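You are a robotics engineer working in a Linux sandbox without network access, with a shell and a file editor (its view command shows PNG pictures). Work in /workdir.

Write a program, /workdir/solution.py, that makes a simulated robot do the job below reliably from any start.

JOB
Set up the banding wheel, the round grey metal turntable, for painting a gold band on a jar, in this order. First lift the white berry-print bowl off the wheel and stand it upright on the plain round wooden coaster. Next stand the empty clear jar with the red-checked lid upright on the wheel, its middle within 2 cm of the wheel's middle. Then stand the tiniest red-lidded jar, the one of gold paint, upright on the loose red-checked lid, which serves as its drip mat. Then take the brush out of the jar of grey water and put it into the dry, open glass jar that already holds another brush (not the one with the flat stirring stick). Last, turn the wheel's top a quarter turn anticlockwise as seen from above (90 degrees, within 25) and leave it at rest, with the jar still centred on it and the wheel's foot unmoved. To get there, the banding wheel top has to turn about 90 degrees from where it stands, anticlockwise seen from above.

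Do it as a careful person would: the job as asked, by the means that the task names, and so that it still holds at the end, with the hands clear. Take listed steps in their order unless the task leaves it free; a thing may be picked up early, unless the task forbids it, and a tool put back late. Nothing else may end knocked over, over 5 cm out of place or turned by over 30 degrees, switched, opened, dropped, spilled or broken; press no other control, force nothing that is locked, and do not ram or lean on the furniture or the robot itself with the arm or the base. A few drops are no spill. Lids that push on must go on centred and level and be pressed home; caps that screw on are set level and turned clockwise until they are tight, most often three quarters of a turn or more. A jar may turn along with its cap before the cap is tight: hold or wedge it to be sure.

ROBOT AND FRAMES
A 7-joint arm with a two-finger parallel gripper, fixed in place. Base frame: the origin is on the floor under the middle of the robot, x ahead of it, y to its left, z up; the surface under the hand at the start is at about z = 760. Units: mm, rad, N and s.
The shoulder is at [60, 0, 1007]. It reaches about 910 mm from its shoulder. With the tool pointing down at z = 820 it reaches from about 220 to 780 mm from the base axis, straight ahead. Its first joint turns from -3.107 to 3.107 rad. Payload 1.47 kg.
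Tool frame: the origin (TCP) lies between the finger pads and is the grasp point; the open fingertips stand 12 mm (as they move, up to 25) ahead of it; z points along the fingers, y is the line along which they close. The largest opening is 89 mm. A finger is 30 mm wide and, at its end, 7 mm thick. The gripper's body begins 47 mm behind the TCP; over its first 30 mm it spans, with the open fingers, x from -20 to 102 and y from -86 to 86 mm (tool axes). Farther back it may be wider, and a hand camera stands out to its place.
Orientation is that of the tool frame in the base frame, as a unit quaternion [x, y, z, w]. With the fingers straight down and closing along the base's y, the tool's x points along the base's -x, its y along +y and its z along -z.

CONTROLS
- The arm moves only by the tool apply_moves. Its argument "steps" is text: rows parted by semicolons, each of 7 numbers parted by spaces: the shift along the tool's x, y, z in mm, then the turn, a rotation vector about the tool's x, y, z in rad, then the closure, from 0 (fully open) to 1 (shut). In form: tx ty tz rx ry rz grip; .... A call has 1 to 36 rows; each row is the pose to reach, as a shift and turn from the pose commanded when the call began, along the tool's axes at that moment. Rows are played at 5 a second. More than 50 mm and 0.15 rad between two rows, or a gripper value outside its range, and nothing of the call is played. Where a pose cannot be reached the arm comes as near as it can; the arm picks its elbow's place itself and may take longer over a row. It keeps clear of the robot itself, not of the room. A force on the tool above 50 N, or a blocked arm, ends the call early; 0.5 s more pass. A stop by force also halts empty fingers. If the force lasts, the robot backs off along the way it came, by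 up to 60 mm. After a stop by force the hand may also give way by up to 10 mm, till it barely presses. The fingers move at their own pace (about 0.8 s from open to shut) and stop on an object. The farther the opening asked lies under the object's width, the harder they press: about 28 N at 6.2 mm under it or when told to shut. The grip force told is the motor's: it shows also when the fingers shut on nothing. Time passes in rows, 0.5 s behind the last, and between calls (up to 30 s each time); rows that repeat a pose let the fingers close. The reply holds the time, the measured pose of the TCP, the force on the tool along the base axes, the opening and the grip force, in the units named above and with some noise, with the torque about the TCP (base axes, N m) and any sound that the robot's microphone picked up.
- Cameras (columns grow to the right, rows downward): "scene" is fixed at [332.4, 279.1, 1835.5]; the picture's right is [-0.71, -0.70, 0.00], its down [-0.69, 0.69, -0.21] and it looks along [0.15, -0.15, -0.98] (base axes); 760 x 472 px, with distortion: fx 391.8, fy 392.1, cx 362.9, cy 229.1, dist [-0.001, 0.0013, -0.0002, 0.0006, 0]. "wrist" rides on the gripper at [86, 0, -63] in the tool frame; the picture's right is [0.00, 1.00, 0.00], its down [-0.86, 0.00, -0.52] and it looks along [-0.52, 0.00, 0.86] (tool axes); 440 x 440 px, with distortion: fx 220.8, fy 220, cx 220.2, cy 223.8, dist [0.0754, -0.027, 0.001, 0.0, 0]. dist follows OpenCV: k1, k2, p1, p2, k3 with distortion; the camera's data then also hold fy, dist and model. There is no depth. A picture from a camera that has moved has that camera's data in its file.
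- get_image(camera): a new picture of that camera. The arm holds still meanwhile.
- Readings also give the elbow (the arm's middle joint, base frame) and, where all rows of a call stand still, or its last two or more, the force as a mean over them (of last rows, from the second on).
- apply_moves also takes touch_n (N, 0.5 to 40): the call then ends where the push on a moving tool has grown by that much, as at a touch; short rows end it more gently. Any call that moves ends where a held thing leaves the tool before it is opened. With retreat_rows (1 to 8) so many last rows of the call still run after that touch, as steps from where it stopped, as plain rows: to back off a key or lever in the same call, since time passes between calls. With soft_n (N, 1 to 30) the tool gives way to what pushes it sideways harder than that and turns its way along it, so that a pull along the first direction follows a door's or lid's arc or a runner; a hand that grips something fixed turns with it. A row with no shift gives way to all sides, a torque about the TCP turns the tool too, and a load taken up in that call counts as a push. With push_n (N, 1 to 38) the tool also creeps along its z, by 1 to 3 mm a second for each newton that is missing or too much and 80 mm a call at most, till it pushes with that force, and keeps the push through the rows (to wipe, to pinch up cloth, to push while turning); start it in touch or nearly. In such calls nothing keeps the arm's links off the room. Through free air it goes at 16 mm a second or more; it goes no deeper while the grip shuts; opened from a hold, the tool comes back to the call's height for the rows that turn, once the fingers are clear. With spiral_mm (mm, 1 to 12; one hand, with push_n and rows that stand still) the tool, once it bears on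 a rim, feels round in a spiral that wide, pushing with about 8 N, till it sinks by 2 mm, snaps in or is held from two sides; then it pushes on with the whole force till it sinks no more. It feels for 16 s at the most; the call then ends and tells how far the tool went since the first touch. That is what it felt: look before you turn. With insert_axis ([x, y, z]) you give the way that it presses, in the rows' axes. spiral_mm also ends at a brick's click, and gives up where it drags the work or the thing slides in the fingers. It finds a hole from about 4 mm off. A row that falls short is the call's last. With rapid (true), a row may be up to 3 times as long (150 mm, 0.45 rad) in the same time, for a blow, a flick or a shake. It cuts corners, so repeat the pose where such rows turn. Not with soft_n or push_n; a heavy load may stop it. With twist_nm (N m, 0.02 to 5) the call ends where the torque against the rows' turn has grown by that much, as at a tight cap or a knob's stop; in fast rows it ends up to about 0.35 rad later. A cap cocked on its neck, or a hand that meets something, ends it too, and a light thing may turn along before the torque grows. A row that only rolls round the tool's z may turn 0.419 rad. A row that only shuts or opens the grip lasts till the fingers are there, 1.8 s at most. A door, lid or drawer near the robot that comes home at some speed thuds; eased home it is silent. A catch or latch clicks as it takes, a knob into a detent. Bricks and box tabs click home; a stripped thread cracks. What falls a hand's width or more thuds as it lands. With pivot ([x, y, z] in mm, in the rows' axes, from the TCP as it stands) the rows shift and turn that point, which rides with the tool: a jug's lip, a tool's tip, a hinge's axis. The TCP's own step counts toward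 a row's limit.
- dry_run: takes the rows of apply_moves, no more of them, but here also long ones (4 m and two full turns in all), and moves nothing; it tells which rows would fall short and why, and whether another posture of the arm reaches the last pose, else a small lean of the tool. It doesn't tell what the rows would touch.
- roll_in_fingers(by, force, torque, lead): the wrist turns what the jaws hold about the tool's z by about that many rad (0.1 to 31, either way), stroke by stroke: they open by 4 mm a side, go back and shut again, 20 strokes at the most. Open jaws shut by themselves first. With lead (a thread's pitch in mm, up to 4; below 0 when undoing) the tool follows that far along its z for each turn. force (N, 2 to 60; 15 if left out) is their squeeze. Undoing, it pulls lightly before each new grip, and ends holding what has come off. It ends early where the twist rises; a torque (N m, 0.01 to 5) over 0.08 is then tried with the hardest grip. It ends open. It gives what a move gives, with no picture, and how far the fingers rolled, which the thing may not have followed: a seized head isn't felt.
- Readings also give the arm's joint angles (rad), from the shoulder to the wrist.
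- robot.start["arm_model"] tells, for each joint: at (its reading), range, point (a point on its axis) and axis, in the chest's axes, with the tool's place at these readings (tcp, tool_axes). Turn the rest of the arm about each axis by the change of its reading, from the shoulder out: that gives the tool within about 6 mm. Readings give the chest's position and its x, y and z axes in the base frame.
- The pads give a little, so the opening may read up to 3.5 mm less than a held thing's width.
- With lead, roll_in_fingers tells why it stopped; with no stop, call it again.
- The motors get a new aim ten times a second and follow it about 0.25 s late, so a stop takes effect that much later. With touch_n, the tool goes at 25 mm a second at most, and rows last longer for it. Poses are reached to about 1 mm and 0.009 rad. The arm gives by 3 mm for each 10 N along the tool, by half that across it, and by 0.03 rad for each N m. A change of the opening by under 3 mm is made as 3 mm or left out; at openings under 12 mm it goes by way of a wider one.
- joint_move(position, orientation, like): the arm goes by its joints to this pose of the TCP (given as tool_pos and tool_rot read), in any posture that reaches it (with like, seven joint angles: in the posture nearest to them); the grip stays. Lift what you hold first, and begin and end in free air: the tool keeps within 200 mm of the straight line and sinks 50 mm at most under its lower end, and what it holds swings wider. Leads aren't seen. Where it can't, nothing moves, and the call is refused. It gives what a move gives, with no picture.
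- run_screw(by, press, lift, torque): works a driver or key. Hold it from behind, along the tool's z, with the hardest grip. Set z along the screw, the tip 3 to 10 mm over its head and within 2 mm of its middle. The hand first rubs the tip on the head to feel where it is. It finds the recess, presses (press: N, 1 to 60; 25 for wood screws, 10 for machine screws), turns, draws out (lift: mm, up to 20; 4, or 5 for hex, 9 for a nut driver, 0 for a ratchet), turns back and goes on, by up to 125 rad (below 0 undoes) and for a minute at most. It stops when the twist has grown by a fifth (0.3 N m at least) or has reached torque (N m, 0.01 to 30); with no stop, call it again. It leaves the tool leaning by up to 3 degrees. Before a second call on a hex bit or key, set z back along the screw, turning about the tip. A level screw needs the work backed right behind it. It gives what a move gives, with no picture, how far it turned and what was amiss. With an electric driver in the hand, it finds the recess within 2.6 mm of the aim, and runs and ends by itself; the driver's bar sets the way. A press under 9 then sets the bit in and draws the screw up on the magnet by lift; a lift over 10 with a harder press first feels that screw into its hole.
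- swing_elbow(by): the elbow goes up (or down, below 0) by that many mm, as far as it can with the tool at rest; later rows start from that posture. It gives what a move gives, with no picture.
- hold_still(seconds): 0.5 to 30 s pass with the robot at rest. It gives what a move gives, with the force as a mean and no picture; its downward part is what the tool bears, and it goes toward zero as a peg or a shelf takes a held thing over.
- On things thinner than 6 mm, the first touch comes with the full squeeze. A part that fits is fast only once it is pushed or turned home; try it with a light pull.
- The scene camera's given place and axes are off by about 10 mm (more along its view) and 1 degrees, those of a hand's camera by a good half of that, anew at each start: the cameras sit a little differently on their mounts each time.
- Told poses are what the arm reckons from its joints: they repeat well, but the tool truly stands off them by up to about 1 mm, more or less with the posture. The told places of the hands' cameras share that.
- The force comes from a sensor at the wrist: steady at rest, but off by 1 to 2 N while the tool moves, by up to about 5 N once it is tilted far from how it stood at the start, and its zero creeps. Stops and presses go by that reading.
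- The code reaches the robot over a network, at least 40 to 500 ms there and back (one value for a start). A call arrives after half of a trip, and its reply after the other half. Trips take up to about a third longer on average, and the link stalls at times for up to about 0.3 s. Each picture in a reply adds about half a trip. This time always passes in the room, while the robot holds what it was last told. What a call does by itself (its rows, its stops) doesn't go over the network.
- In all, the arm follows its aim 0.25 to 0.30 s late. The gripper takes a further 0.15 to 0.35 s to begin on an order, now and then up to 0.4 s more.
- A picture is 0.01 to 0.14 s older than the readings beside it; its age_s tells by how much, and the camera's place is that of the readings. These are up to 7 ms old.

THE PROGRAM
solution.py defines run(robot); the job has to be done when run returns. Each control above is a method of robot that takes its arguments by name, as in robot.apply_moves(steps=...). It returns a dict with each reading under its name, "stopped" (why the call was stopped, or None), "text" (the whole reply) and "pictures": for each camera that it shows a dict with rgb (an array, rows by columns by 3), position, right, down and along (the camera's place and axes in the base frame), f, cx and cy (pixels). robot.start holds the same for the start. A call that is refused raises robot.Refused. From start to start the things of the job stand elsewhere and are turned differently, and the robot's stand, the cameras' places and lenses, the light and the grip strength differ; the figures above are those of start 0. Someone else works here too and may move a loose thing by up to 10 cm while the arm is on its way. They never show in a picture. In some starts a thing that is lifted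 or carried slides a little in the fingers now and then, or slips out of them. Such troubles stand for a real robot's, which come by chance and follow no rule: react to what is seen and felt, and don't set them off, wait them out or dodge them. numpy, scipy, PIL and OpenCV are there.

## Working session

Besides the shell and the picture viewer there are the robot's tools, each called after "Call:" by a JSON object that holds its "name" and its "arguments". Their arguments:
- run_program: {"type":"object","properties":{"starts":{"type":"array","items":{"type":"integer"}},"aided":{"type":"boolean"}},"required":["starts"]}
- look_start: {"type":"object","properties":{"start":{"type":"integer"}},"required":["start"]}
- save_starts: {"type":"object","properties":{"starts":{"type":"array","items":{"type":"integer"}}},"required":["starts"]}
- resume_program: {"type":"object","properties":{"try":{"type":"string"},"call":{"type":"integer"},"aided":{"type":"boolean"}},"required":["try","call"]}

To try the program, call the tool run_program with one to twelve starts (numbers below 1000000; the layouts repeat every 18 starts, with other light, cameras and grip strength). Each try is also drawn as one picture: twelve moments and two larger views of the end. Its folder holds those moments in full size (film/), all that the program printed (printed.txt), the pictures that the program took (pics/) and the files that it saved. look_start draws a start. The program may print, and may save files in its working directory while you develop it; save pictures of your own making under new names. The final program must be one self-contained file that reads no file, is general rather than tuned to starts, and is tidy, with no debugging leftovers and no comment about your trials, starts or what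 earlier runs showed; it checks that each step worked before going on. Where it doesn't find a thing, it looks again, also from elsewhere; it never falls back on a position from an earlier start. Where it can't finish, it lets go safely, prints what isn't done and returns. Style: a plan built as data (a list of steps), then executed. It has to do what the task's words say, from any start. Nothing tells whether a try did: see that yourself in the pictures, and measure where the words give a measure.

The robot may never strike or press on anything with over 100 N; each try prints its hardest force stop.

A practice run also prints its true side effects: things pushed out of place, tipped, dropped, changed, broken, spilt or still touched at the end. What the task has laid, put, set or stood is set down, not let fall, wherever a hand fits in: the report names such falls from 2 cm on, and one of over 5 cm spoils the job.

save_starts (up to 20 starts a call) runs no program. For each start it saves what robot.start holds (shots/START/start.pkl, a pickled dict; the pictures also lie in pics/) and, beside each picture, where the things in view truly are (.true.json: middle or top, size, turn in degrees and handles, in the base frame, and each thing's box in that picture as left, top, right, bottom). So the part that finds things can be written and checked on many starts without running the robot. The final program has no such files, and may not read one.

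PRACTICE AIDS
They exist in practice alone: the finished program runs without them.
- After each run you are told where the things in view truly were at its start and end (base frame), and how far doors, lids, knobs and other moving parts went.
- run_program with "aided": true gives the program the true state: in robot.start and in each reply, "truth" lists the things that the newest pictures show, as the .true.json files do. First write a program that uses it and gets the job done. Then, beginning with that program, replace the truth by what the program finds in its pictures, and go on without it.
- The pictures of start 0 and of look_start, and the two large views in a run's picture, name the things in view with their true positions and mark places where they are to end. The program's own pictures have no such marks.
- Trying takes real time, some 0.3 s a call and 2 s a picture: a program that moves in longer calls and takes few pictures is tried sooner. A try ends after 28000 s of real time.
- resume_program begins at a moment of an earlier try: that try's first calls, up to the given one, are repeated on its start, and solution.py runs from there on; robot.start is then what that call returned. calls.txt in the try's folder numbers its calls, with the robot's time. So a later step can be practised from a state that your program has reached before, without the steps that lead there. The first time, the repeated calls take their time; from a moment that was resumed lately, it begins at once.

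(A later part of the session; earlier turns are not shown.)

```bash
cd /workdir && cut -c1-220 runs/010_start0/log.txt | head -150
```

```text
1 stand_on:756>survey>fly t=2.8 [555.5, -219.4, 1074.9] w 88.8 F [-0.1, -0.4, 0.0] q [0.3, -0.3, -0.7, 2.2, 0.4, 0.5, -0.8] 
      T finished berry bowl [580.0, 420.0, 860.0] -90.0 0 
      T plain coaster [363.0, 404.0, 767.0] 34.0 0 
      T empty jar [756.0, -149.0, 806.0] -90.0 0 
      T small paint jar [666.0, -207.0, 791.0] -90.0 0 
      T spare lid [296.0, 90.0, 765.0] -108.0 0 
      T 25 mm flat brush [855.0, 29.0, 869.0] -53.0 68 
      T brush jar [908.0, -105.0, 805.0] -73.0 0 
      T banding wheel top [580.0, 420.0, 823.0] None None 0.0
2 stand_on:756>survey pic 1
3 stand_on:756>survey>fly t=5.5 [424.3, -9.4, 1063.9] w 88.8 F [-0.1, 0.0, 0.0] q [0.0, -0.6, 0.1, 2.4, -0.2, 1.1, 0.7] 
4 stand_on:756>survey pic 2
5 stand_on:756>survey>fly t=7.1 [590.4, 116.4, 1075.3] w 88.8 F [0.4, -0.4, -0.4] q [-0.3, -0.2, 0.6, 2.2, -0.5, 0.5, 0.9] 
      T glue jar [702.0, -73.0, 811.0] -90.0 0 
      T rinse water jar [845.0, 43.0, 823.0] -65.0 0 
6 stand_on:756>survey pic 3
7 stand_on:756>survey>fly t=9.8 [392.4, 150.6, 1063.6] w 88.8 F [0.0, -0.2, 0.2] q [0.4, -0.6, -0.1, 2.4, 0.2, 1.1, -0.7] 
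      T banding wheel [580.0, 420.0, 785.0] -90.0 0 
8 stand_on:756>survey pic 4
9 stand_on:756>survey>fly t=11.6 [444.4, 382.7, 1074.6] w 88.8 F [0.1, -0.2, 0.1] q [1.1, -0.2, -0.4, 2.2, 0.6, 0.5, -1.0] 
10 stand_on:756>survey pic 5
11 stand_on:756>survey>fly t=14.4 [200.4, 336.8, 1063.7] w 88.8 F [0.0, -0.3, 0.2] q [1.1, -0.6, 0.1, 2.4, -0.1, 1.1, 0.6] 
12 stand_on:756>survey pic 6
       calibrate [ 1.4 -2.6 13.5 -0.  -0.   0. ]
       find_rounds bowl [([581.  419.1 890. ] r72.2 s0.56)]
       find_rounds wheel [([610.  422.  829.8] r87.2 s0.49), ([580.1 419.4 837.6] r89.1 s0.38)]
       find_rounds coaster [([363.7 403.9 774.7] r47.1 s1.00)]
       find_rounds loose lid [([296.6  90.3 769.2] r38.1 s0.96), ([296.5  90.3 769.2] r38.1 s0.95), ([ 783.8 -200.3  779. ] r39.2 s0.49)]
       find_rounds empty jar [([ 756.4 -150.2  842.7] r32.4 s0.97), ([688.3 -45.  904.3] r32.7 s0.53)]
       find_rounds paint jar [([ 666.7 -207.5  814.5] r21.8 s0.99), ([ 761.9 -157.4  816.5] r21.5 s0.40)]
       find_rounds water jar [([844.7  42.  886.7] r32.6 s0.89)]
       find_rounds brush jar [([ 908.9 -106.1  850.3] r33.7 s0.84)]
       lidded_jars [([ 739.  -319.9  851.6] r34.3 s0.50), ([ 756.4 -150.2  842.6] r32.4 s0.96), ([702.2 -73.8 853.9] r39.3 s0.99), ([702.2 -73.8 853.9] r39.3 s0.98), ([ 756.3 -150.2  842.7] r32.4 s0.95)]
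       handles_in []
       handles_in []
13 stand_on:756>inspect>fly t=21.5 [201.8, 410.7, 1025.7] w 88.8 F [-0.5, 0.1, -0.5] q [0.9, -0.3, 0.5, 2.3, -0.6, 1.0, 0.7] 
14 stand_on:756>inspect pic 7
15 stand_on:756>inspect>fly t=24.1 [415.4, 250.3, 1025.9] w 88.8 F [-0.1, -0.4, 0.0] q [0.8, -0.3, -0.4, 2.3, 0.6, 1.0, -0.7] 
16 stand_on:756>inspect pic 8
       find_rounds coaster [([364.2 403.8 774.4] r46.6 s0.95), ([364.1 403.9 774.4] r46.6 s0.95), ([367.6 401.9 767. ] r47.7 s0.61)]
17 stand_on:759>inspect>fly t=26.9 [442.7, 406.9, 1034.3] w 88.8 F [-0.1, -0.2, 0.0] q [0.3, -0.1, 0.6, 2.1, -0.9, 0.7, 0.8] 
18 stand_on:759>inspect pic 9
19 stand_on:759>inspect>fly t=30.1 [539.2, 287.4, 1034.4] w 88.8 F [-0.3, 0.0, -0.1] q [0.8, -0.1, -0.4, 2.2, 1.0, 0.7, -0.8] 
20 stand_on:759>inspect pic 10
       find_rounds bowl [([580.8 418.9 889.8] r72.4 s0.91), ([566.5 403.3 822.8] r70.1 s0.31)]
       lidded_jars []
21 stand_on:772>fly t=32.3 [498.7, 352.7, 1021.9] w 88.8 F [-0.1, -0.6, -0.1] q [0.8, -0.1, -0.1, 2.3, -0.0, 0.3, 0.0] 
22 stand_on:773 dry every row is in reach
23 stand_on:779 t=36.6 [513.6, 364.6, 954.5] w 40.0 F [-0.1, -0.6, 0.0] q [0.7, 0.2, 0.0, 1.9, -0.0, 0.8, 1.6] 
24 stand_on:780>still_there pic 11
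25 stand_on:782 t=40.4 [527.7, 376.0, 886.4] w 40.0 F [-0.2, -0.1, -0.1] q [0.7, 0.3, 0.0, 1.9, -0.0, 0.6, 1.6] 
26 stand_on:785>grip t=42.5 [527.6, 376.2, 886.6] w 6.4 F [-0.7, 0.1, 0.0] q [0.7, 0.3, 0.0, 1.9, -0.0, 0.6, 1.6] 
27 stand_on:787 t=43.8 [527.0, 375.3, 901.9] w 6.4 F [-0.1, -0.2, -1.9] q [0.7, 0.3, 0.0, 1.9, -0.0, 0.7, 1.6] 
      T finished berry bowl [580.0, 419.0, 873.0] -91.0 1 
28 stand_on:789 t=44.8 [527.4, 376.2, 911.9] w 6.4 F [-0.1, 0.0, -2.1] q [0.7, 0.3, 0.0, 1.9, -0.0, 0.7, 1.6] 
      T finished berry bowl [580.0, 419.0, 883.0] -91.0 1 
29 stand_on:790 t=47.1 [322.9, 348.4, 911.1] w 6.4 F [-0.1, -0.3, -2.0] q [0.8, -0.2, 0.2, 2.5, 0.0, 0.6, 1.5] 
      T finished berry bowl [363.0, 403.0, 882.0] -76.0 0 
30 stand_on:792>still_there pic 12
31 stand_on:793>set_down t=51.4 [322.5, 348.9, 833.0] w 6.4 F [-0.4, -0.4, -1.1] q [0.7, -0.0, 0.2, 2.6, 0.0, 0.3, 1.6] stopped in row 18: the force on the tool changed by as much 
      T finished berry bowl [363.0, 404.0, 805.0] -76.0 0 
32 stand_on:793>set_down t=53.6 [322.7, 349.1, 833.1] w 40.0 F [-0.3, -0.2, 0.1] q [0.7, -0.0, 0.2, 2.6, 0.0, 0.3, 1.6] 
33 stand_on:793>set_down t=55.3 [312.3, 334.4, 901.1] w 40.0 F [-0.1, -0.2, -0.1] q [0.8, -0.2, 0.2, 2.6, 0.1, 0.5, 1.5] 
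34 stands_on>inspect>fly>rise t=56.9 [312.1, 334.5, 999.9] w 40.0 F [-0.1, -0.4, -0.3] q [0.7, -0.4, 0.2, 2.4, 0.1, 0.9, 1.5] 
35 stands_on>inspect>fly t=59.4 [312.1, 334.5, 999.5] w 88.4 F [-0.1, -0.6, -0.3] q [0.7, -0.4, 0.2, 2.4, 0.1, 0.9, 1.5] 
36 stands_on>inspect>fly t=61.2 [231.6, 398.7, 1025.9] w 88.4 F [-0.1, -0.3, -0.2] q [0.9, -0.4, 0.5, 2.4, -0.6, 0.9, 0.6] 
37 stands_on>inspect pic 13
38 stands_on>inspect>fly t=63.6 [395.3, 275.0, 1026.0] w 88.4 F [0.0, -0.4, -0.1] q [0.8, -0.3, -0.3, 2.4, 0.6, 1.0, -0.7] 
39 stands_on>inspect pic 14
       find_rounds bowl [([363.7 403.9 833.9] r72.3 s0.97), ([366.9 402.3 827.2] r74.1 s0.65)]
40 stand_on:756>inspect>fly t=66.7 [438.0, 416.2, 1018.7] w 88.4 F [-0.2, -0.5, -0.1] q [0.4, -0.0, 0.5, 2.2, -1.0, 0.7, 0.9] 
41 stand_on:756>inspect pic 15
42 stand_on:756>inspect>fly t=70.0 [560.8, 256.9, 1018.9] w 88.4 F [-0.1, -0.4, 0.1] q [0.2, -0.0, 0.1, 2.1, 1.1, 0.7, -0.9] 
43 stand_on:756>inspect pic 16
       find_rounds wheel [([582.5 420.2 828.3] r88.7 s0.70)]
44 stand_on:759>inspect>fly t=73.5 [639.0, -29.8, 1018.4] w 88.4 F [-0.3, -0.5, -0.2] q [0.1, 0.0, 0.0, 2.1, -1.1, 0.6, 0.9] 
45 stand_on:759>inspect pic 17
46 stand_on:759>inspect>fly t=76.9 [599.8, -211.8, 1018.3] w 88.4 F [0.0, -0.5, -0.2] q [-0.3, 0.0, -0.2, 2.1, 1.1, 0.6, -0.9] 
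47 stand_on:759>inspect pic 18
       find_rounds empty jar [([ 756.  -150.3  842.7] r32.4 s0.94), ([696.  -57.9 904.1] r31.1 s0.51)]
       lidded_jars [([701.9 -74.  853.6] r39.3 s0.92), ([ 756.  -150.3  842.7] r32.4 s0.94), ([701.9 -74.1 853.5] r39.3 s0.92), ([ 741.  -322.   846.7] r34.8 s0.94), ([ 741.  -322.1  846.7] r34.8 s0.94), ([ 756.  -150.3 
48 stand_on:772>fly t=79.3 [632.7, -123.6, 1005.5] w 88.4 F [-0.1, -0.5, 0.1] q [-0.1, 0.0, -0.1, 2.3, -0.0, 0.1, 0.0] 
49 stand_on:773 dry every row is in reach
50 stand_on:779 t=82.0 [755.2, -150.2, 904.1] w 88.4 F [-0.2, -0.2, -0.1] q [-0.2, 0.7, -0.0, 1.3, -0.0, 0.9, 0.2] 
      T 20 mm flat brush [922.0, -133.0, 860.0] -63.0 57 
51 stand_on:780>still_there pic 19
52 stand_on:782 t=86.4 [756.2, -150.7, 823.7] w 88.4 F [-0.3, -0.5, 0.2] q [-0.2, 0.8, -0.0, 1.3, -0.0, 0.7, 0.2] 
53 stand_on:785>grip t=88.4 [756.2, -150.6, 823.8] w 65.7 F [-0.2, -0.5, 0.3] q [-0.2, 0.8, -0.0, 1.3, -0.0, 0.7, 0.2] 
54 stand_on:787 t=89.7 [756.2, -150.7, 839.1] w 65.7 F [-0.1, -0.3, -1.5] q [-0.2, 0.8, -0.0, 1.3, -0.0, 0.8, 0.2] 
      T empty jar [755.0, -150.0, 821.0] -90.0 0 
55 stand_on:789 t=91.7 [755.8, -150.5, 939.2] w 65.7 F [-0.1, -0.4, -1.6] q [-0.2, 0.7, -0.0, 1.2, -0.0, 1.0, 0.2] 
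      T empty jar [755.0, -150.0, 921.0] -91.0 0 
56 stand_on:790 t=96.5 [582.8, 419.8, 938.3] w 65.7 F [-0.1, -0.3, -1.4] q [0.5, 0.5, 0.3, 1.5, -0.3, 0.9, 0.3] 
      T empty jar [582.0, 420.0, 921.0] -40.0 0 
57 stand_on:792>still_there pic 20
58 stand_on:793>set_down t=100.0 [583.4, 421.1, 884.1] w 65.7 F [-0.4, -0.6, -0.1] q [0.5, 0.6, 0.3, 1.6, -0.3, 0.8, 0.4] stopped in row 14: the force on the tool changed by as much 
      T empty jar [582.0, 421.0, 866.0] -39.0 0 
59 stand_on:793>set_down t=101.9 [583.4, 421.1, 884.1] w 88.8 F [-0.4, -0.4, -0.4] q [0.5, 0.6, 0.3, 1.6, -0.3, 0.8, 0.4] 
60 stand_on:793>set_down t=103.7 [583.0, 421.0, 964.1] w 88.8 F [-0.3, -0.6, 0.0] q [0.5, 0.5, 0.3, 1.4, -0.2, 1.0, 0.3] 
61 stands_on>inspect>fly>rise t=104.9 [582.6, 421.2, 1000.1] w 88.8 F [-0.2, -0.5, -0.4] q [0.5, 0.5, 0.3, 1.4, -0.2, 1.0, 0.3] 
62 stands_on>inspect>fly t=106.7 [444.6, 407.0, 1047.3] w 88.8 F [-0.4, -0.5, -0.2] q [0.4, -0.1, 0.6, 2.1, -0.9, 0.7, 0.7] 
63 stands_on>inspect pic 21
64 stands_on>inspect>fly t=109.7 [540.5, 287.9, 1047.2] w 88.8 F [-0.3, -0.6, -0.1] q [0.7, -0.1, -0.3, 2.1, 0.9, 0.7, -0.7] 
65 stands_on>inspect pic 22
       find_rounds empty jar [([582.8 420.1 903.6] r32.5 s0.88), ([582.8 420.  903.7] r32.5 s0.88), ([582.8 420.1 903.8] r32.4 s0.85)]
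66 stand_on:756>inspect>fly t=112.2 [247.9, 227.7, 1043.3] w 88.8 F [-0.6, -0.5, 0.1] q [0.4, -0.6, 0.6, 2.3, -0.1, 1.5, 0.6] 
67 stand_on:756>inspect pic 23
68 stand_on:756>inspect>fly t=114.6 [351.1, -45.1, 1043.6] w 88.8 F [-0.5, -0.7, -0.2] q [0.3, -0.6, -0.7, 2.3, 0.1, 1.5, -0.5] 
69 stand_on:756>inspect pic 24
       find_rounds loose lid [([296.7  90.1 769.3] r38.0 s0.94), ([296.7  90.1 769.3] r38.0 s0.94), ([296.7  90.1 769.2] r38.0 s0.94)]
70 stand_on:759>inspect>fly t=117.1 [580.6, -62.2, 1020.4] w 88.8 F [-0.1, -0.3, -0.3] q [-0.6, -0.1, 0.6, 2.2, -0.9, 0.7, 0.8] 
71 stand_on:759>inspect pic 25
72 stand_on:759>inspect>fly t=120.0 [509.1, -269.1, 1020.1] w 88.8 F [-0.4, -0.6, -0.1] q [0.0, -0.2, -0.7, 2.2, 0.8, 0.7, -0.8] 
73 stand_on:759>inspect pic 26
       find_rounds paint jar [([ 666.7 -207.7  815. ] r21.7 s0.97)]
       lidded_jars [([ 741.4 -322.   847.1] r34.8 s0.95), ([701.4 -74.  854.7] r39.0 s0.81), ([701.4 -74.  854.8] r39.0 s0.81), ([ 741.4 -321.9  847.1] r34.8 s0.96), ([ 741.4 -321.9  847.1] r34.8 s0.96), ([701.3 -73.9 85
74 stand_on:772>fly t=122.2 [556.3, -169.7, 1007.7] w 88.8 F [-0.2, -0.5, -0.2] q [-0.3, -0.2, -0.0, 2.4, -0.0, 0.3, 0.0] 
75 stand_on:773 dry every row is in reach
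76 stand_on:779 t=124.9 [666.7, -207.5, 883.9] w 68.8 F [-0.3, -0.5, -0.3] q [-0.3, 0.5, -0.0, 1.6, 0.0, 0.8, -0.0] 
77 stand_on:780>still_there pic 27
78 stand_on:782 t=129.3 [666.5, -207.5, 802.6] w 68.8 F [-0.4, -0.3, -0.1] q [-0.3, 0.6, -0.0, 1.7, 0.0, 0.6, -0.0] 
79 stand_on:785>grip t=131.4 [666.4, -207.9, 802.7] w 42.8 F [-0.7, -0.4, 0.0] q [-0.3, 0.6, -0.0, 1.7, 0.0, 0.6, -0.0] 
80 stand_on:787 t=132.6 [666.2, -207.7, 818.5] w 42.8 F [-0.2, -0.5, -1.2] q [-0.3, 0.6, -0.0, 1.7, 0.0, 0.7, -0.0] 
      T small paint jar [666.0, -207.0, 807.0] -90.0 0 
81 stand_on:789 t=133.8 [666.6, -207.5, 856.9] w 42.8 F [-0.4, -0.3, -1.1] q [-0.3, 0.6, -0.0, 1.7, 0.0, 0.7, -0.0] 
      T small paint jar [666.0, -207.0, 846.0] -90.0 0 
82 stand_on:790 t=137.9 [297.5, 89.9, 855.4] w 42.8 F [-0.5, -0.6, -1.5] q [0.2, -0.8, 0.3, 3.1, 0.3, 0.7, -0.2] 
      T small paint jar [297.0, 90.0, 844.0] -51.0 0 
83 stand_on:792>still_there pic 28
84 stand_on:793>set_down t=141.2 [296.7, 90.2, 803.7] w 42.8 F [-0.4, -0.5, 0.4] q [0.2, -0.6, 0.3, 3.1, 0.4, 0.4, -0.2] stopped in row 13: the force on the tool changed by as much 
      T small paint jar [296.0, 90.0, 793.0] -50.0 0 
85 stand_on:793>set_down t=143.3 [296.8, 90.2, 803.7] w 69.5 F [-0.4, -0.5, -0.1] q [0.2, -0.6, 0.3, 3.1, 0.4, 0.4, -0.2] 
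86 stand_on:793>set_down t=144.9 [296.8, 90.3, 883.7] w 69.5 F [-0.4, -0.3, -0.5] q [0.2, -0.9, 0.3, 3.0, 0.3, 0.8, -0.2] 
87 stands_on>inspect>fly>rise t=146.5 [296.2, 90.6, 1000.5] w 69.5 F [-0.4, -0.3, -0.3] q [0.1, -1.0, 0.2, 2.7, 0.2, 1.2, -0.2] 
88 stands_on>inspect>fly t=148.4 [296.2, 90.7, 1000.5] w 88.8 F [-0.4, -0.4, -0.2] q [0.1, -1.0, 0.2, 2.7, 0.2, 1.2, -0.2] 
89 stands_on>inspect>fly t=149.9 [246.6, 201.7, 1043.2] w 88.8 F [-0.5, -0.3, -0.2] q [0.4, -0.7, 0.6, 2.4, -0.1, 1.5, 0.5] 
90 stands_on>inspect pic 29
91 stands_on>inspect>fly t=152.3 [333.3, -26.6, 1042.5] w 88.8 F [-0.7, -0.5, -0.4] q [0.4, -0.7, -0.6, 2.4, 0.1, 1.5, -0.4] 
92 stands_on>inspect pic 30
       find_rounds paint jar [([296.4  90.1 815. ] r22.1 s0.80)]
93 move_brush:881>inspect>fly t=155.1 [735.5, 13.0, 1017.3] w 88.8 F [-0.3, -0.3, -0.2] q [0.8, 0.4, -0.9, 1.9, -1.1, 0.3, 1.0] 
94 move_brush:881>inspect pic 31
95 move_brush:881>inspect>fly t=157.5 [707.4, -80.8, 1003.9] w 88.8 F [-0.3, 0.0, -0.1] q [-0.1, 0.3, -0.0, 2.2, -0.0, -0.4, 0.0] 
96 move_brush:881>inspect pic 32
97 move_brush:881>inspect>fly t=159.7 [710.5, -178.6, 1018.1] w 88.8 F [-0.6, -0.4, -0.2] q [-1.3, 0.5, 1.1, 1.9, 0.8, 0.2, -0.8] 
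98 move_brush:881>inspect pic 33
99 move_brush:881>inspect>fly t=162.0 [791.9, -91.1, 1006.8] w 88.8 F [-0.5, -0.6, -0.1] q [-0.1, 0.5, -0.0, 1.6, -0.0, 0.4, 0.0] 
100 move_brush:881>inspect pic 34
       find_rounds brush jar [([ 908.7 -106.9  849.6] r33.7 s0.94)]
       handles_in [([ 920.6 -129.1  849.6] [ 23.8 -49.1  83.8] [(24), (28), (28), (28)])]
```

```bash
cd /workdir && cut -c1-220 runs/010_start0/log.txt | tail -n +151; cat runs/010_start0/printed.txt; ls runs
```

```text
101 move_brush:883>inspect>fly t=164.8 [674.8, 116.2, 1029.6] w 88.8 F [-0.3, -0.4, -0.3] q [1.3, 0.2, -1.1, 2.0, -1.2, 0.3, 1.0] 
102 move_brush:883>inspect pic 35
103 move_brush:883>inspect>fly t=167.3 [667.2, 33.0, 1015.5] w 88.8 F [-0.6, -0.2, -0.1] q [0.1, 0.1, 0.0, 2.4, 0.0, -0.3, -0.0] 
104 move_brush:883>inspect pic 36
105 move_brush:883>inspect>fly t=169.9 [684.1, -49.9, 1029.8] w 88.8 F [-0.5, -0.3, -0.1] q [-1.3, 0.3, 1.2, 2.1, 1.1, 0.3, -1.0] 
106 move_brush:883>inspect pic 37
107 move_brush:883>inspect>fly t=172.6 [738.7, 35.8, 1018.8] w 88.8 F [-0.6, -0.2, -0.1] q [0.2, 0.3, -0.2, 1.8, 0.1, 0.3, -0.1] 
108 move_brush:883>inspect pic 38
       find_rounds water jar [([845.   41.3 885.7] r32.7 s0.95), ([834.3  48.8 884.6] r33.0 s0.39)]
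       handles_in [([859.1  22.6 885.7] [ 21.9 -29.9  92.9] [(13), (27), (27), (27)])]
109 move_brush:911>fly t=174.2 [714.8, 34.7, 1014.8] w 88.8 F [-0.6, -0.2, -0.3] q [0.5, 0.2, -0.5, 2.0, 0.5, 0.1, -0.4] 
110 move_brush:912 dry would fall short: row 7 (row 7: the arm is stretched; short by 8.0 mm and 0.035 rad; another posture of the ar
111 move_brush:912 dry every row is in reach
112 move_brush:920 t=176.6 [828.1, -30.9, 974.6] w 44.5 F [-0.5, -0.2, -0.2] q [-0.2, 0.7, -0.0, 1.3, 1.1, 0.8, -1.1] 
113 move_brush:921>still_there pic 39
114 move_brush:923 t=180.6 [869.9, 7.0, 933.3] w 44.5 F [-0.6, -0.4, -0.3] q [-0.1, 0.9, -0.0, 1.1, 1.1, 0.7, -1.1] 
115 move_brush:926 t=182.5 [869.7, 6.8, 933.2] w 19.6 F [-0.5, -0.6, -0.2] q [-0.1, 0.9, -0.0, 1.1, 1.1, 0.7, -1.1] 
116 move_brush:927>grip t=184.5 [869.5, 7.3, 933.9] w 11.2 F [-0.9, 1.3, 1.8] q [-0.1, 0.9, -0.0, 1.1, 1.1, 0.7, -1.1] 
117 move_brush:929 t=185.7 [869.7, 7.2, 940.1] w 11.2 F [-0.5, -0.5, -0.4] q [-0.1, 0.9, -0.0, 1.1, 1.1, 0.7, -1.1] 
      T 25 mm flat brush [854.0, 29.0, 876.0] -50.0 69 
118 move_brush:930 t=187.5 [845.6, 41.9, 966.0] w 11.2 F [-0.3, -0.4, -0.6] q [0.1, 0.7, 0.0, 1.4, 1.2, 0.2, -1.3] 
      T 25 mm flat brush [845.0, 43.0, 897.0] 14.0 90 
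119 move_brush:931 t=189.8 [845.2, 41.4, 1087.2] w 11.2 F [-0.5, -0.2, -0.4] q [0.2, 0.6, -0.2, 1.4, 0.9, 0.4, -0.9] 
      T 25 mm flat brush [845.0, 42.0, 1018.0] 15.0 90 
120 move_brush:932 t=191.6 [846.7, -31.3, 1085.7] w 11.2 F [-0.5, -0.4, -0.5] q [0.5, 0.7, -0.8, 1.3, 0.5, 0.4, -0.0] 
      T 25 mm flat brush [840.0, -30.0, 1015.0] -5.0 91 
121 move_brush:933>still_there pic 40
122 move_brush:935 t=193.6 [875.6, -83.2, 1057.4] w 11.2 F [-0.4, -0.4, -0.8] q [0.6, 1.2, -1.3, 1.2, 0.5, 0.4, 0.7] 
      T 25 mm flat brush [886.0, -93.0, 988.0] 134.0 91 
123 move_brush:937>lower_brush:857 t=196.6 [903.0, -113.6, 1020.0] w 11.2 F [-1.1, 0.0, 0.5] q [0.3, 1.3, -1.1, 0.6, 0.5, 0.8, 0.8] 
      T 25 mm flat brush [903.0, -113.0, 949.0] -50.0 90 
      T brush jar [910.0, -108.0, 806.0] -73.0 4 
      T 20 mm flat brush [926.0, -139.0, 860.0] -63.0 53 
124 move_brush:937>lower_brush:859 t=198.3 [890.1, -125.6, 1020.7] w 11.2 F [0.2, 0.2, -0.6] q [0.4, 1.2, -1.2, 0.8, 0.5, 0.7, 0.7] 
      T 25 mm flat brush [891.0, -125.0, 950.0] -37.0 90 
      T brush jar [908.0, -106.0, 805.0] -73.0 1 
      T 20 mm flat brush [921.0, -135.0, 860.0] -63.0 56 
125 move_brush:937>lower_brush:860 t=200.1 [890.1, -125.9, 997.8] w 11.2 F [-0.1, 0.3, 0.0] q [0.4, 1.2, -1.1, 0.9, 0.5, 0.6, 0.7] 
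      T 25 mm flat brush [891.0, -126.0, 927.0] -36.0 90 
126 move_brush:937>lower_brush:862 t=201.5 [893.5, -122.5, 997.4] w 11.2 F [-0.3, -0.4, -0.5] q [0.4, 1.3, -1.1, 0.8, 0.5, 0.7, 0.7] 
      T 25 mm flat brush [893.0, -122.0, 926.0] -30.0 90 
127 move_brush:937>lower_brush:863 t=203.0 [892.6, -123.1, 987.4] w 11.2 F [0.0, -0.1, -1.2] q [0.4, 1.3, -1.2, 0.9, 0.5, 0.6, 0.7] stopped in row 4: the force on the tool changed by as much a
      T 25 mm flat brush [893.0, -123.0, 916.0] -48.0 90 
128 move_brush:939 t=204.8 [893.3, -122.9, 1023.8] w 11.2 F [-0.5, -0.5, -0.8] q [0.4, 1.2, -1.2, 0.8, 0.5, 0.7, 0.7] 
      T 25 mm flat brush [894.0, -123.0, 953.0] -54.0 90 
129 move_brush:937>lower_brush:857 t=206.6 [905.1, -116.1, 1019.4] w 11.2 F [-0.4, -0.3, -0.9] q [0.2, 1.3, -1.0, 0.4, 0.3, 0.8, 0.8] 
      T 25 mm flat brush [905.0, -116.0, 949.0] -35.0 90 
      T 20 mm flat brush [932.0, -124.0, 862.0] -49.0 59 
130 move_brush:937>lower_brush:859 t=208.2 [895.0, -128.5, 1022.0] w 11.2 F [-0.3, 0.1, -0.4] q [0.3, 1.2, -1.0, 0.8, 0.3, 0.7, 0.8] 
      T 25 mm flat brush [896.0, -128.0, 951.0] -55.0 90 
      T brush jar [910.0, -108.0, 805.0] -78.0 0 
      T 20 mm flat brush [932.0, -129.0, 862.0] -55.0 59 
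131 move_brush:937>lower_brush:860 t=210.1 [894.0, -130.6, 996.8] w 11.2 F [-0.3, 0.3, -0.7] q [0.3, 1.2, -1.0, 0.8, 0.3, 0.6, 0.8] 
      T 25 mm flat brush [895.0, -130.0, 926.0] -50.0 90 
      T 20 mm flat brush [930.0, -133.0, 862.0] -58.0 58 
132 move_brush:937>lower_brush:862 t=211.5 [896.8, -126.0, 997.8] w 11.2 F [-0.5, -0.4, -0.5] q [0.3, 1.2, -1.0, 0.8, 0.3, 0.6, 0.8] 
      T 25 mm flat brush [898.0, -126.0, 927.0] -40.0 90 
      T 20 mm flat brush [931.0, -130.0, 861.0] -56.0 58 
133 move_brush:937>lower_brush:863 t=213.7 [896.6, -126.6, 963.7] w 11.2 F [-0.3, 0.0, -0.7] q [0.3, 1.2, -1.0, 0.8, 0.3, 0.6, 0.8] 
      T 25 mm flat brush [897.0, -126.0, 893.0] -44.0 90 
134 move_brush:937>lower_brush:867 t=215.2 [888.5, -134.3, 957.1] w 11.2 F [-0.1, 0.1, -0.3] q [0.4, 1.2, -1.0, 1.0, 0.3, 0.4, 0.8] 
      T 25 mm flat brush [893.0, -129.0, 887.0] -126.0 85 
135 move_brush:937>lower_brush:867 t=216.7 [889.3, -133.9, 946.3] w 11.2 F [0.0, 0.4, 0.4] q [0.4, 1.2, -1.0, 1.0, 0.3, 0.4, 0.8] stopped in row 5: the force on the tool changed by as much a
      T 25 mm flat brush [894.0, -129.0, 876.0] -126.0 85 
      T 20 mm flat brush [930.0, -133.0, 861.0] -58.0 58 
136 move_brush:938>release_brush t=218.5 [889.1, -134.3, 946.1] w 17.6 F [-0.6, -0.3, -0.2] q [0.4, 1.2, -1.0, 1.0, 0.3, 0.4, 0.8] 
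      T 25 mm flat brush [892.0, -126.0, 875.0] -138.0 83 
137 move_brush:938>release_brush t=220.6 [889.1, -134.2, 946.2] w 39.6 F [-0.5, -0.3, -0.2] q [0.4, 1.2, -1.0, 1.0, 0.3, 0.4, 0.8] 
138 move_brush:938>release_brush t=222.6 [851.0, -101.2, 979.2] w 39.6 F [-0.4, -0.5, -0.4] q [0.6, 1.1, -1.0, 1.3, 0.3, 0.3, 0.8] 
139 brush_moved>inspect>fly>rise t=223.8 [851.2, -101.3, 1000.5] w 39.6 F [-0.6, -0.3, -0.4] q [0.6, 1.0, -1.0, 1.3, 0.3, 0.4, 0.8] 
140 brush_moved>inspect>fly t=226.0 [851.2, -101.4, 1000.4] w 88.8 F [-0.5, -0.3, -0.5] q [0.6, 1.0, -1.0, 1.3, 0.3, 0.4, 0.8] 
141 brush_moved>inspect>fly t=228.4 [733.7, 12.7, 1016.9] w 88.8 F [-0.6, -0.4, -0.5] q [0.7, 0.3, -0.7, 1.9, -1.2, 0.3, 1.0] 
142 brush_moved>inspect pic 41
143 brush_moved>inspect>fly t=230.7 [706.6, -82.1, 1004.0] w 88.8 F [-0.4, -1.1, -0.1] q [-0.1, 0.2, 0.0, 2.2, 0.0, -0.4, -0.0] 
144 brush_moved>inspect pic 42
145 brush_moved>inspect>fly t=233.0 [709.6, -179.9, 1017.3] w 88.8 F [-0.9, -0.5, -0.3] q [-1.3, 0.5, 1.1, 1.9, 0.8, 0.2, -0.8] 
146 brush_moved>inspect pic 43
147 brush_moved>inspect>fly t=235.4 [791.5, -91.6, 1006.4] w 88.8 F [-0.4, -0.2, -0.3] q [-0.1, 0.5, -0.0, 1.6, 0.0, 0.4, 0.0] 
148 brush_moved>inspect pic 44
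       find_rounds brush jar [([ 910.4 -109.5  849.8] r33.7 s0.88)]
       handles_in [([ 894.7 -125.   849.8] [-9.7 -9.2 99.1] [(9), (17), (28), (28)]), ([ 926.2 -126.2  849.8] [ 29.7 -44.2  84.7] [(1), (25), (28), (28)])]
       handles_in []
149 turn_wheel:969>inspect>fly t=237.9 [413.7, 415.4, 1018.3] w 88.8 F [-0.7, -0.3, -0.6] q [0.5, -0.1, 0.6, 2.2, -1.0, 0.7, 0.9] 
150 turn_wheel:969>inspect pic 45
151 turn_wheel:969>inspect>fly t=241.1 [542.8, 256.7, 1019.1] w 88.8 F [-0.7, -0.6, -0.9] q [0.7, -0.1, -0.4, 2.2, 1.0, 0.7, -0.9] 
152 turn_wheel:969>inspect pic 46
       find_rounds wheel [([583.  420.4 830.4] r88.2 s0.78), ([583.7 409.9 834. ] r87.2 s0.37)]
       turn_between 0.017453292519943098
153 turn_wheel:977>fly t=244.1 [503.1, 428.3, 1023.0] w 88.8 F [-0.7, -0.1, -0.5] q [1.6, 0.4, -0.9, 1.6, -0.0, 1.0, 0.9] 
154 turn_wheel:978 t=246.7 [503.0, 428.3, 1022.8] w 0.0 F [-0.7, -0.3, -0.4] q [1.6, 0.4, -0.9, 1.6, -0.0, 1.0, 0.9] 
155 turn_wheel:979 t=248.6 [502.2, 428.1, 882.2] w 0.0 F [-0.6, -0.3, -0.4] q [1.6, 0.6, -0.8, 1.8, 0.1, 0.6, 1.0] 
156 turn_wheel:980 t=251.3 [502.3, 428.3, 858.0] w 0.0 F [-0.7, -0.5, 0.0] q [1.5, 0.6, -0.8, 1.9, 0.1, 0.6, 0.9] stopped in row 11: the force on the tool changed by as much 
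157 turn_wheel:983 t=256.6 [576.1, 342.4, 857.8] w 0.0 F [-0.7, 1.3, 5.7] q [0.3, 0.5, 0.2, 1.8, 0.5, 0.6, -1.3] 
      T empty jar [579.0, 422.0, 866.0] 54.0 0 
      T banding wheel top [580.0, 420.0, 823.0] None None 92.8
158 turn_wheel:984 t=258.4 [575.1, 341.0, 868.5] w 0.0 F [-0.7, -0.1, -0.3] q [0.3, 0.5, 0.2, 1.8, 0.5, 0.7, -1.3] 
159 wheel_turned>inspect>fly>rise t=260.2 [574.2, 341.2, 1000.6] w 0.0 F [-0.7, -0.1, -0.4] q [0.3, 0.3, 0.2, 1.7, 0.4, 1.0, -1.1] 
160 wheel_turned>inspect>fly t=262.7 [574.5, 340.8, 1000.3] w 88.8 F [-0.5, -0.3, -0.3] q [0.3, 0.3, 0.2, 1.7, 0.4, 1.0, -1.1] 
161 wheel_turned>inspect>fly t=265.7 [416.5, 416.0, 1018.6] w 88.8 F [-0.4, -0.4, -0.4] q [0.5, -0.1, 0.5, 2.2, -1.0, 0.7, 0.9] 
162 wheel_turned>inspect pic 47
163 wheel_turned>inspect>fly t=268.9 [543.1, 259.1, 1019.2] w 88.8 F [-0.5, -0.4, -0.5] q [0.6, -0.1, -0.2, 2.2, 1.0, 0.7, -0.9] 
164 wheel_turned>inspect pic 48
       find_rounds wheel [([583.  420.4 829.6] r88.4 s0.75), ([586.5 422.5 830.6] r87.1 s0.35)]
       turn_between 1.5707963267948966
done: stand the bowl on the coaster
done: stand the empty jar on the middle of the wheel
done: stand the paint jar on the loose lid
done: move the brush into the dry brush jar
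done: turn the wheel a quarter turn anticlockwise
002_start0
003_start0
004_start0
005_start0
006_start0
006_start4
006_start9
007_start1
007_start2
007_start3
007_start4
007_start5
007_start6
007_start7
007_start8
008_start10
008_start11
008_start12
008_start13
008_start14
008_start15
008_start16
008_start17
009_start18
009_start19
009_start20
009_start21
009_start22
009_start23
009_start24
009_start25
009_start26
009_start27
010_start0
```

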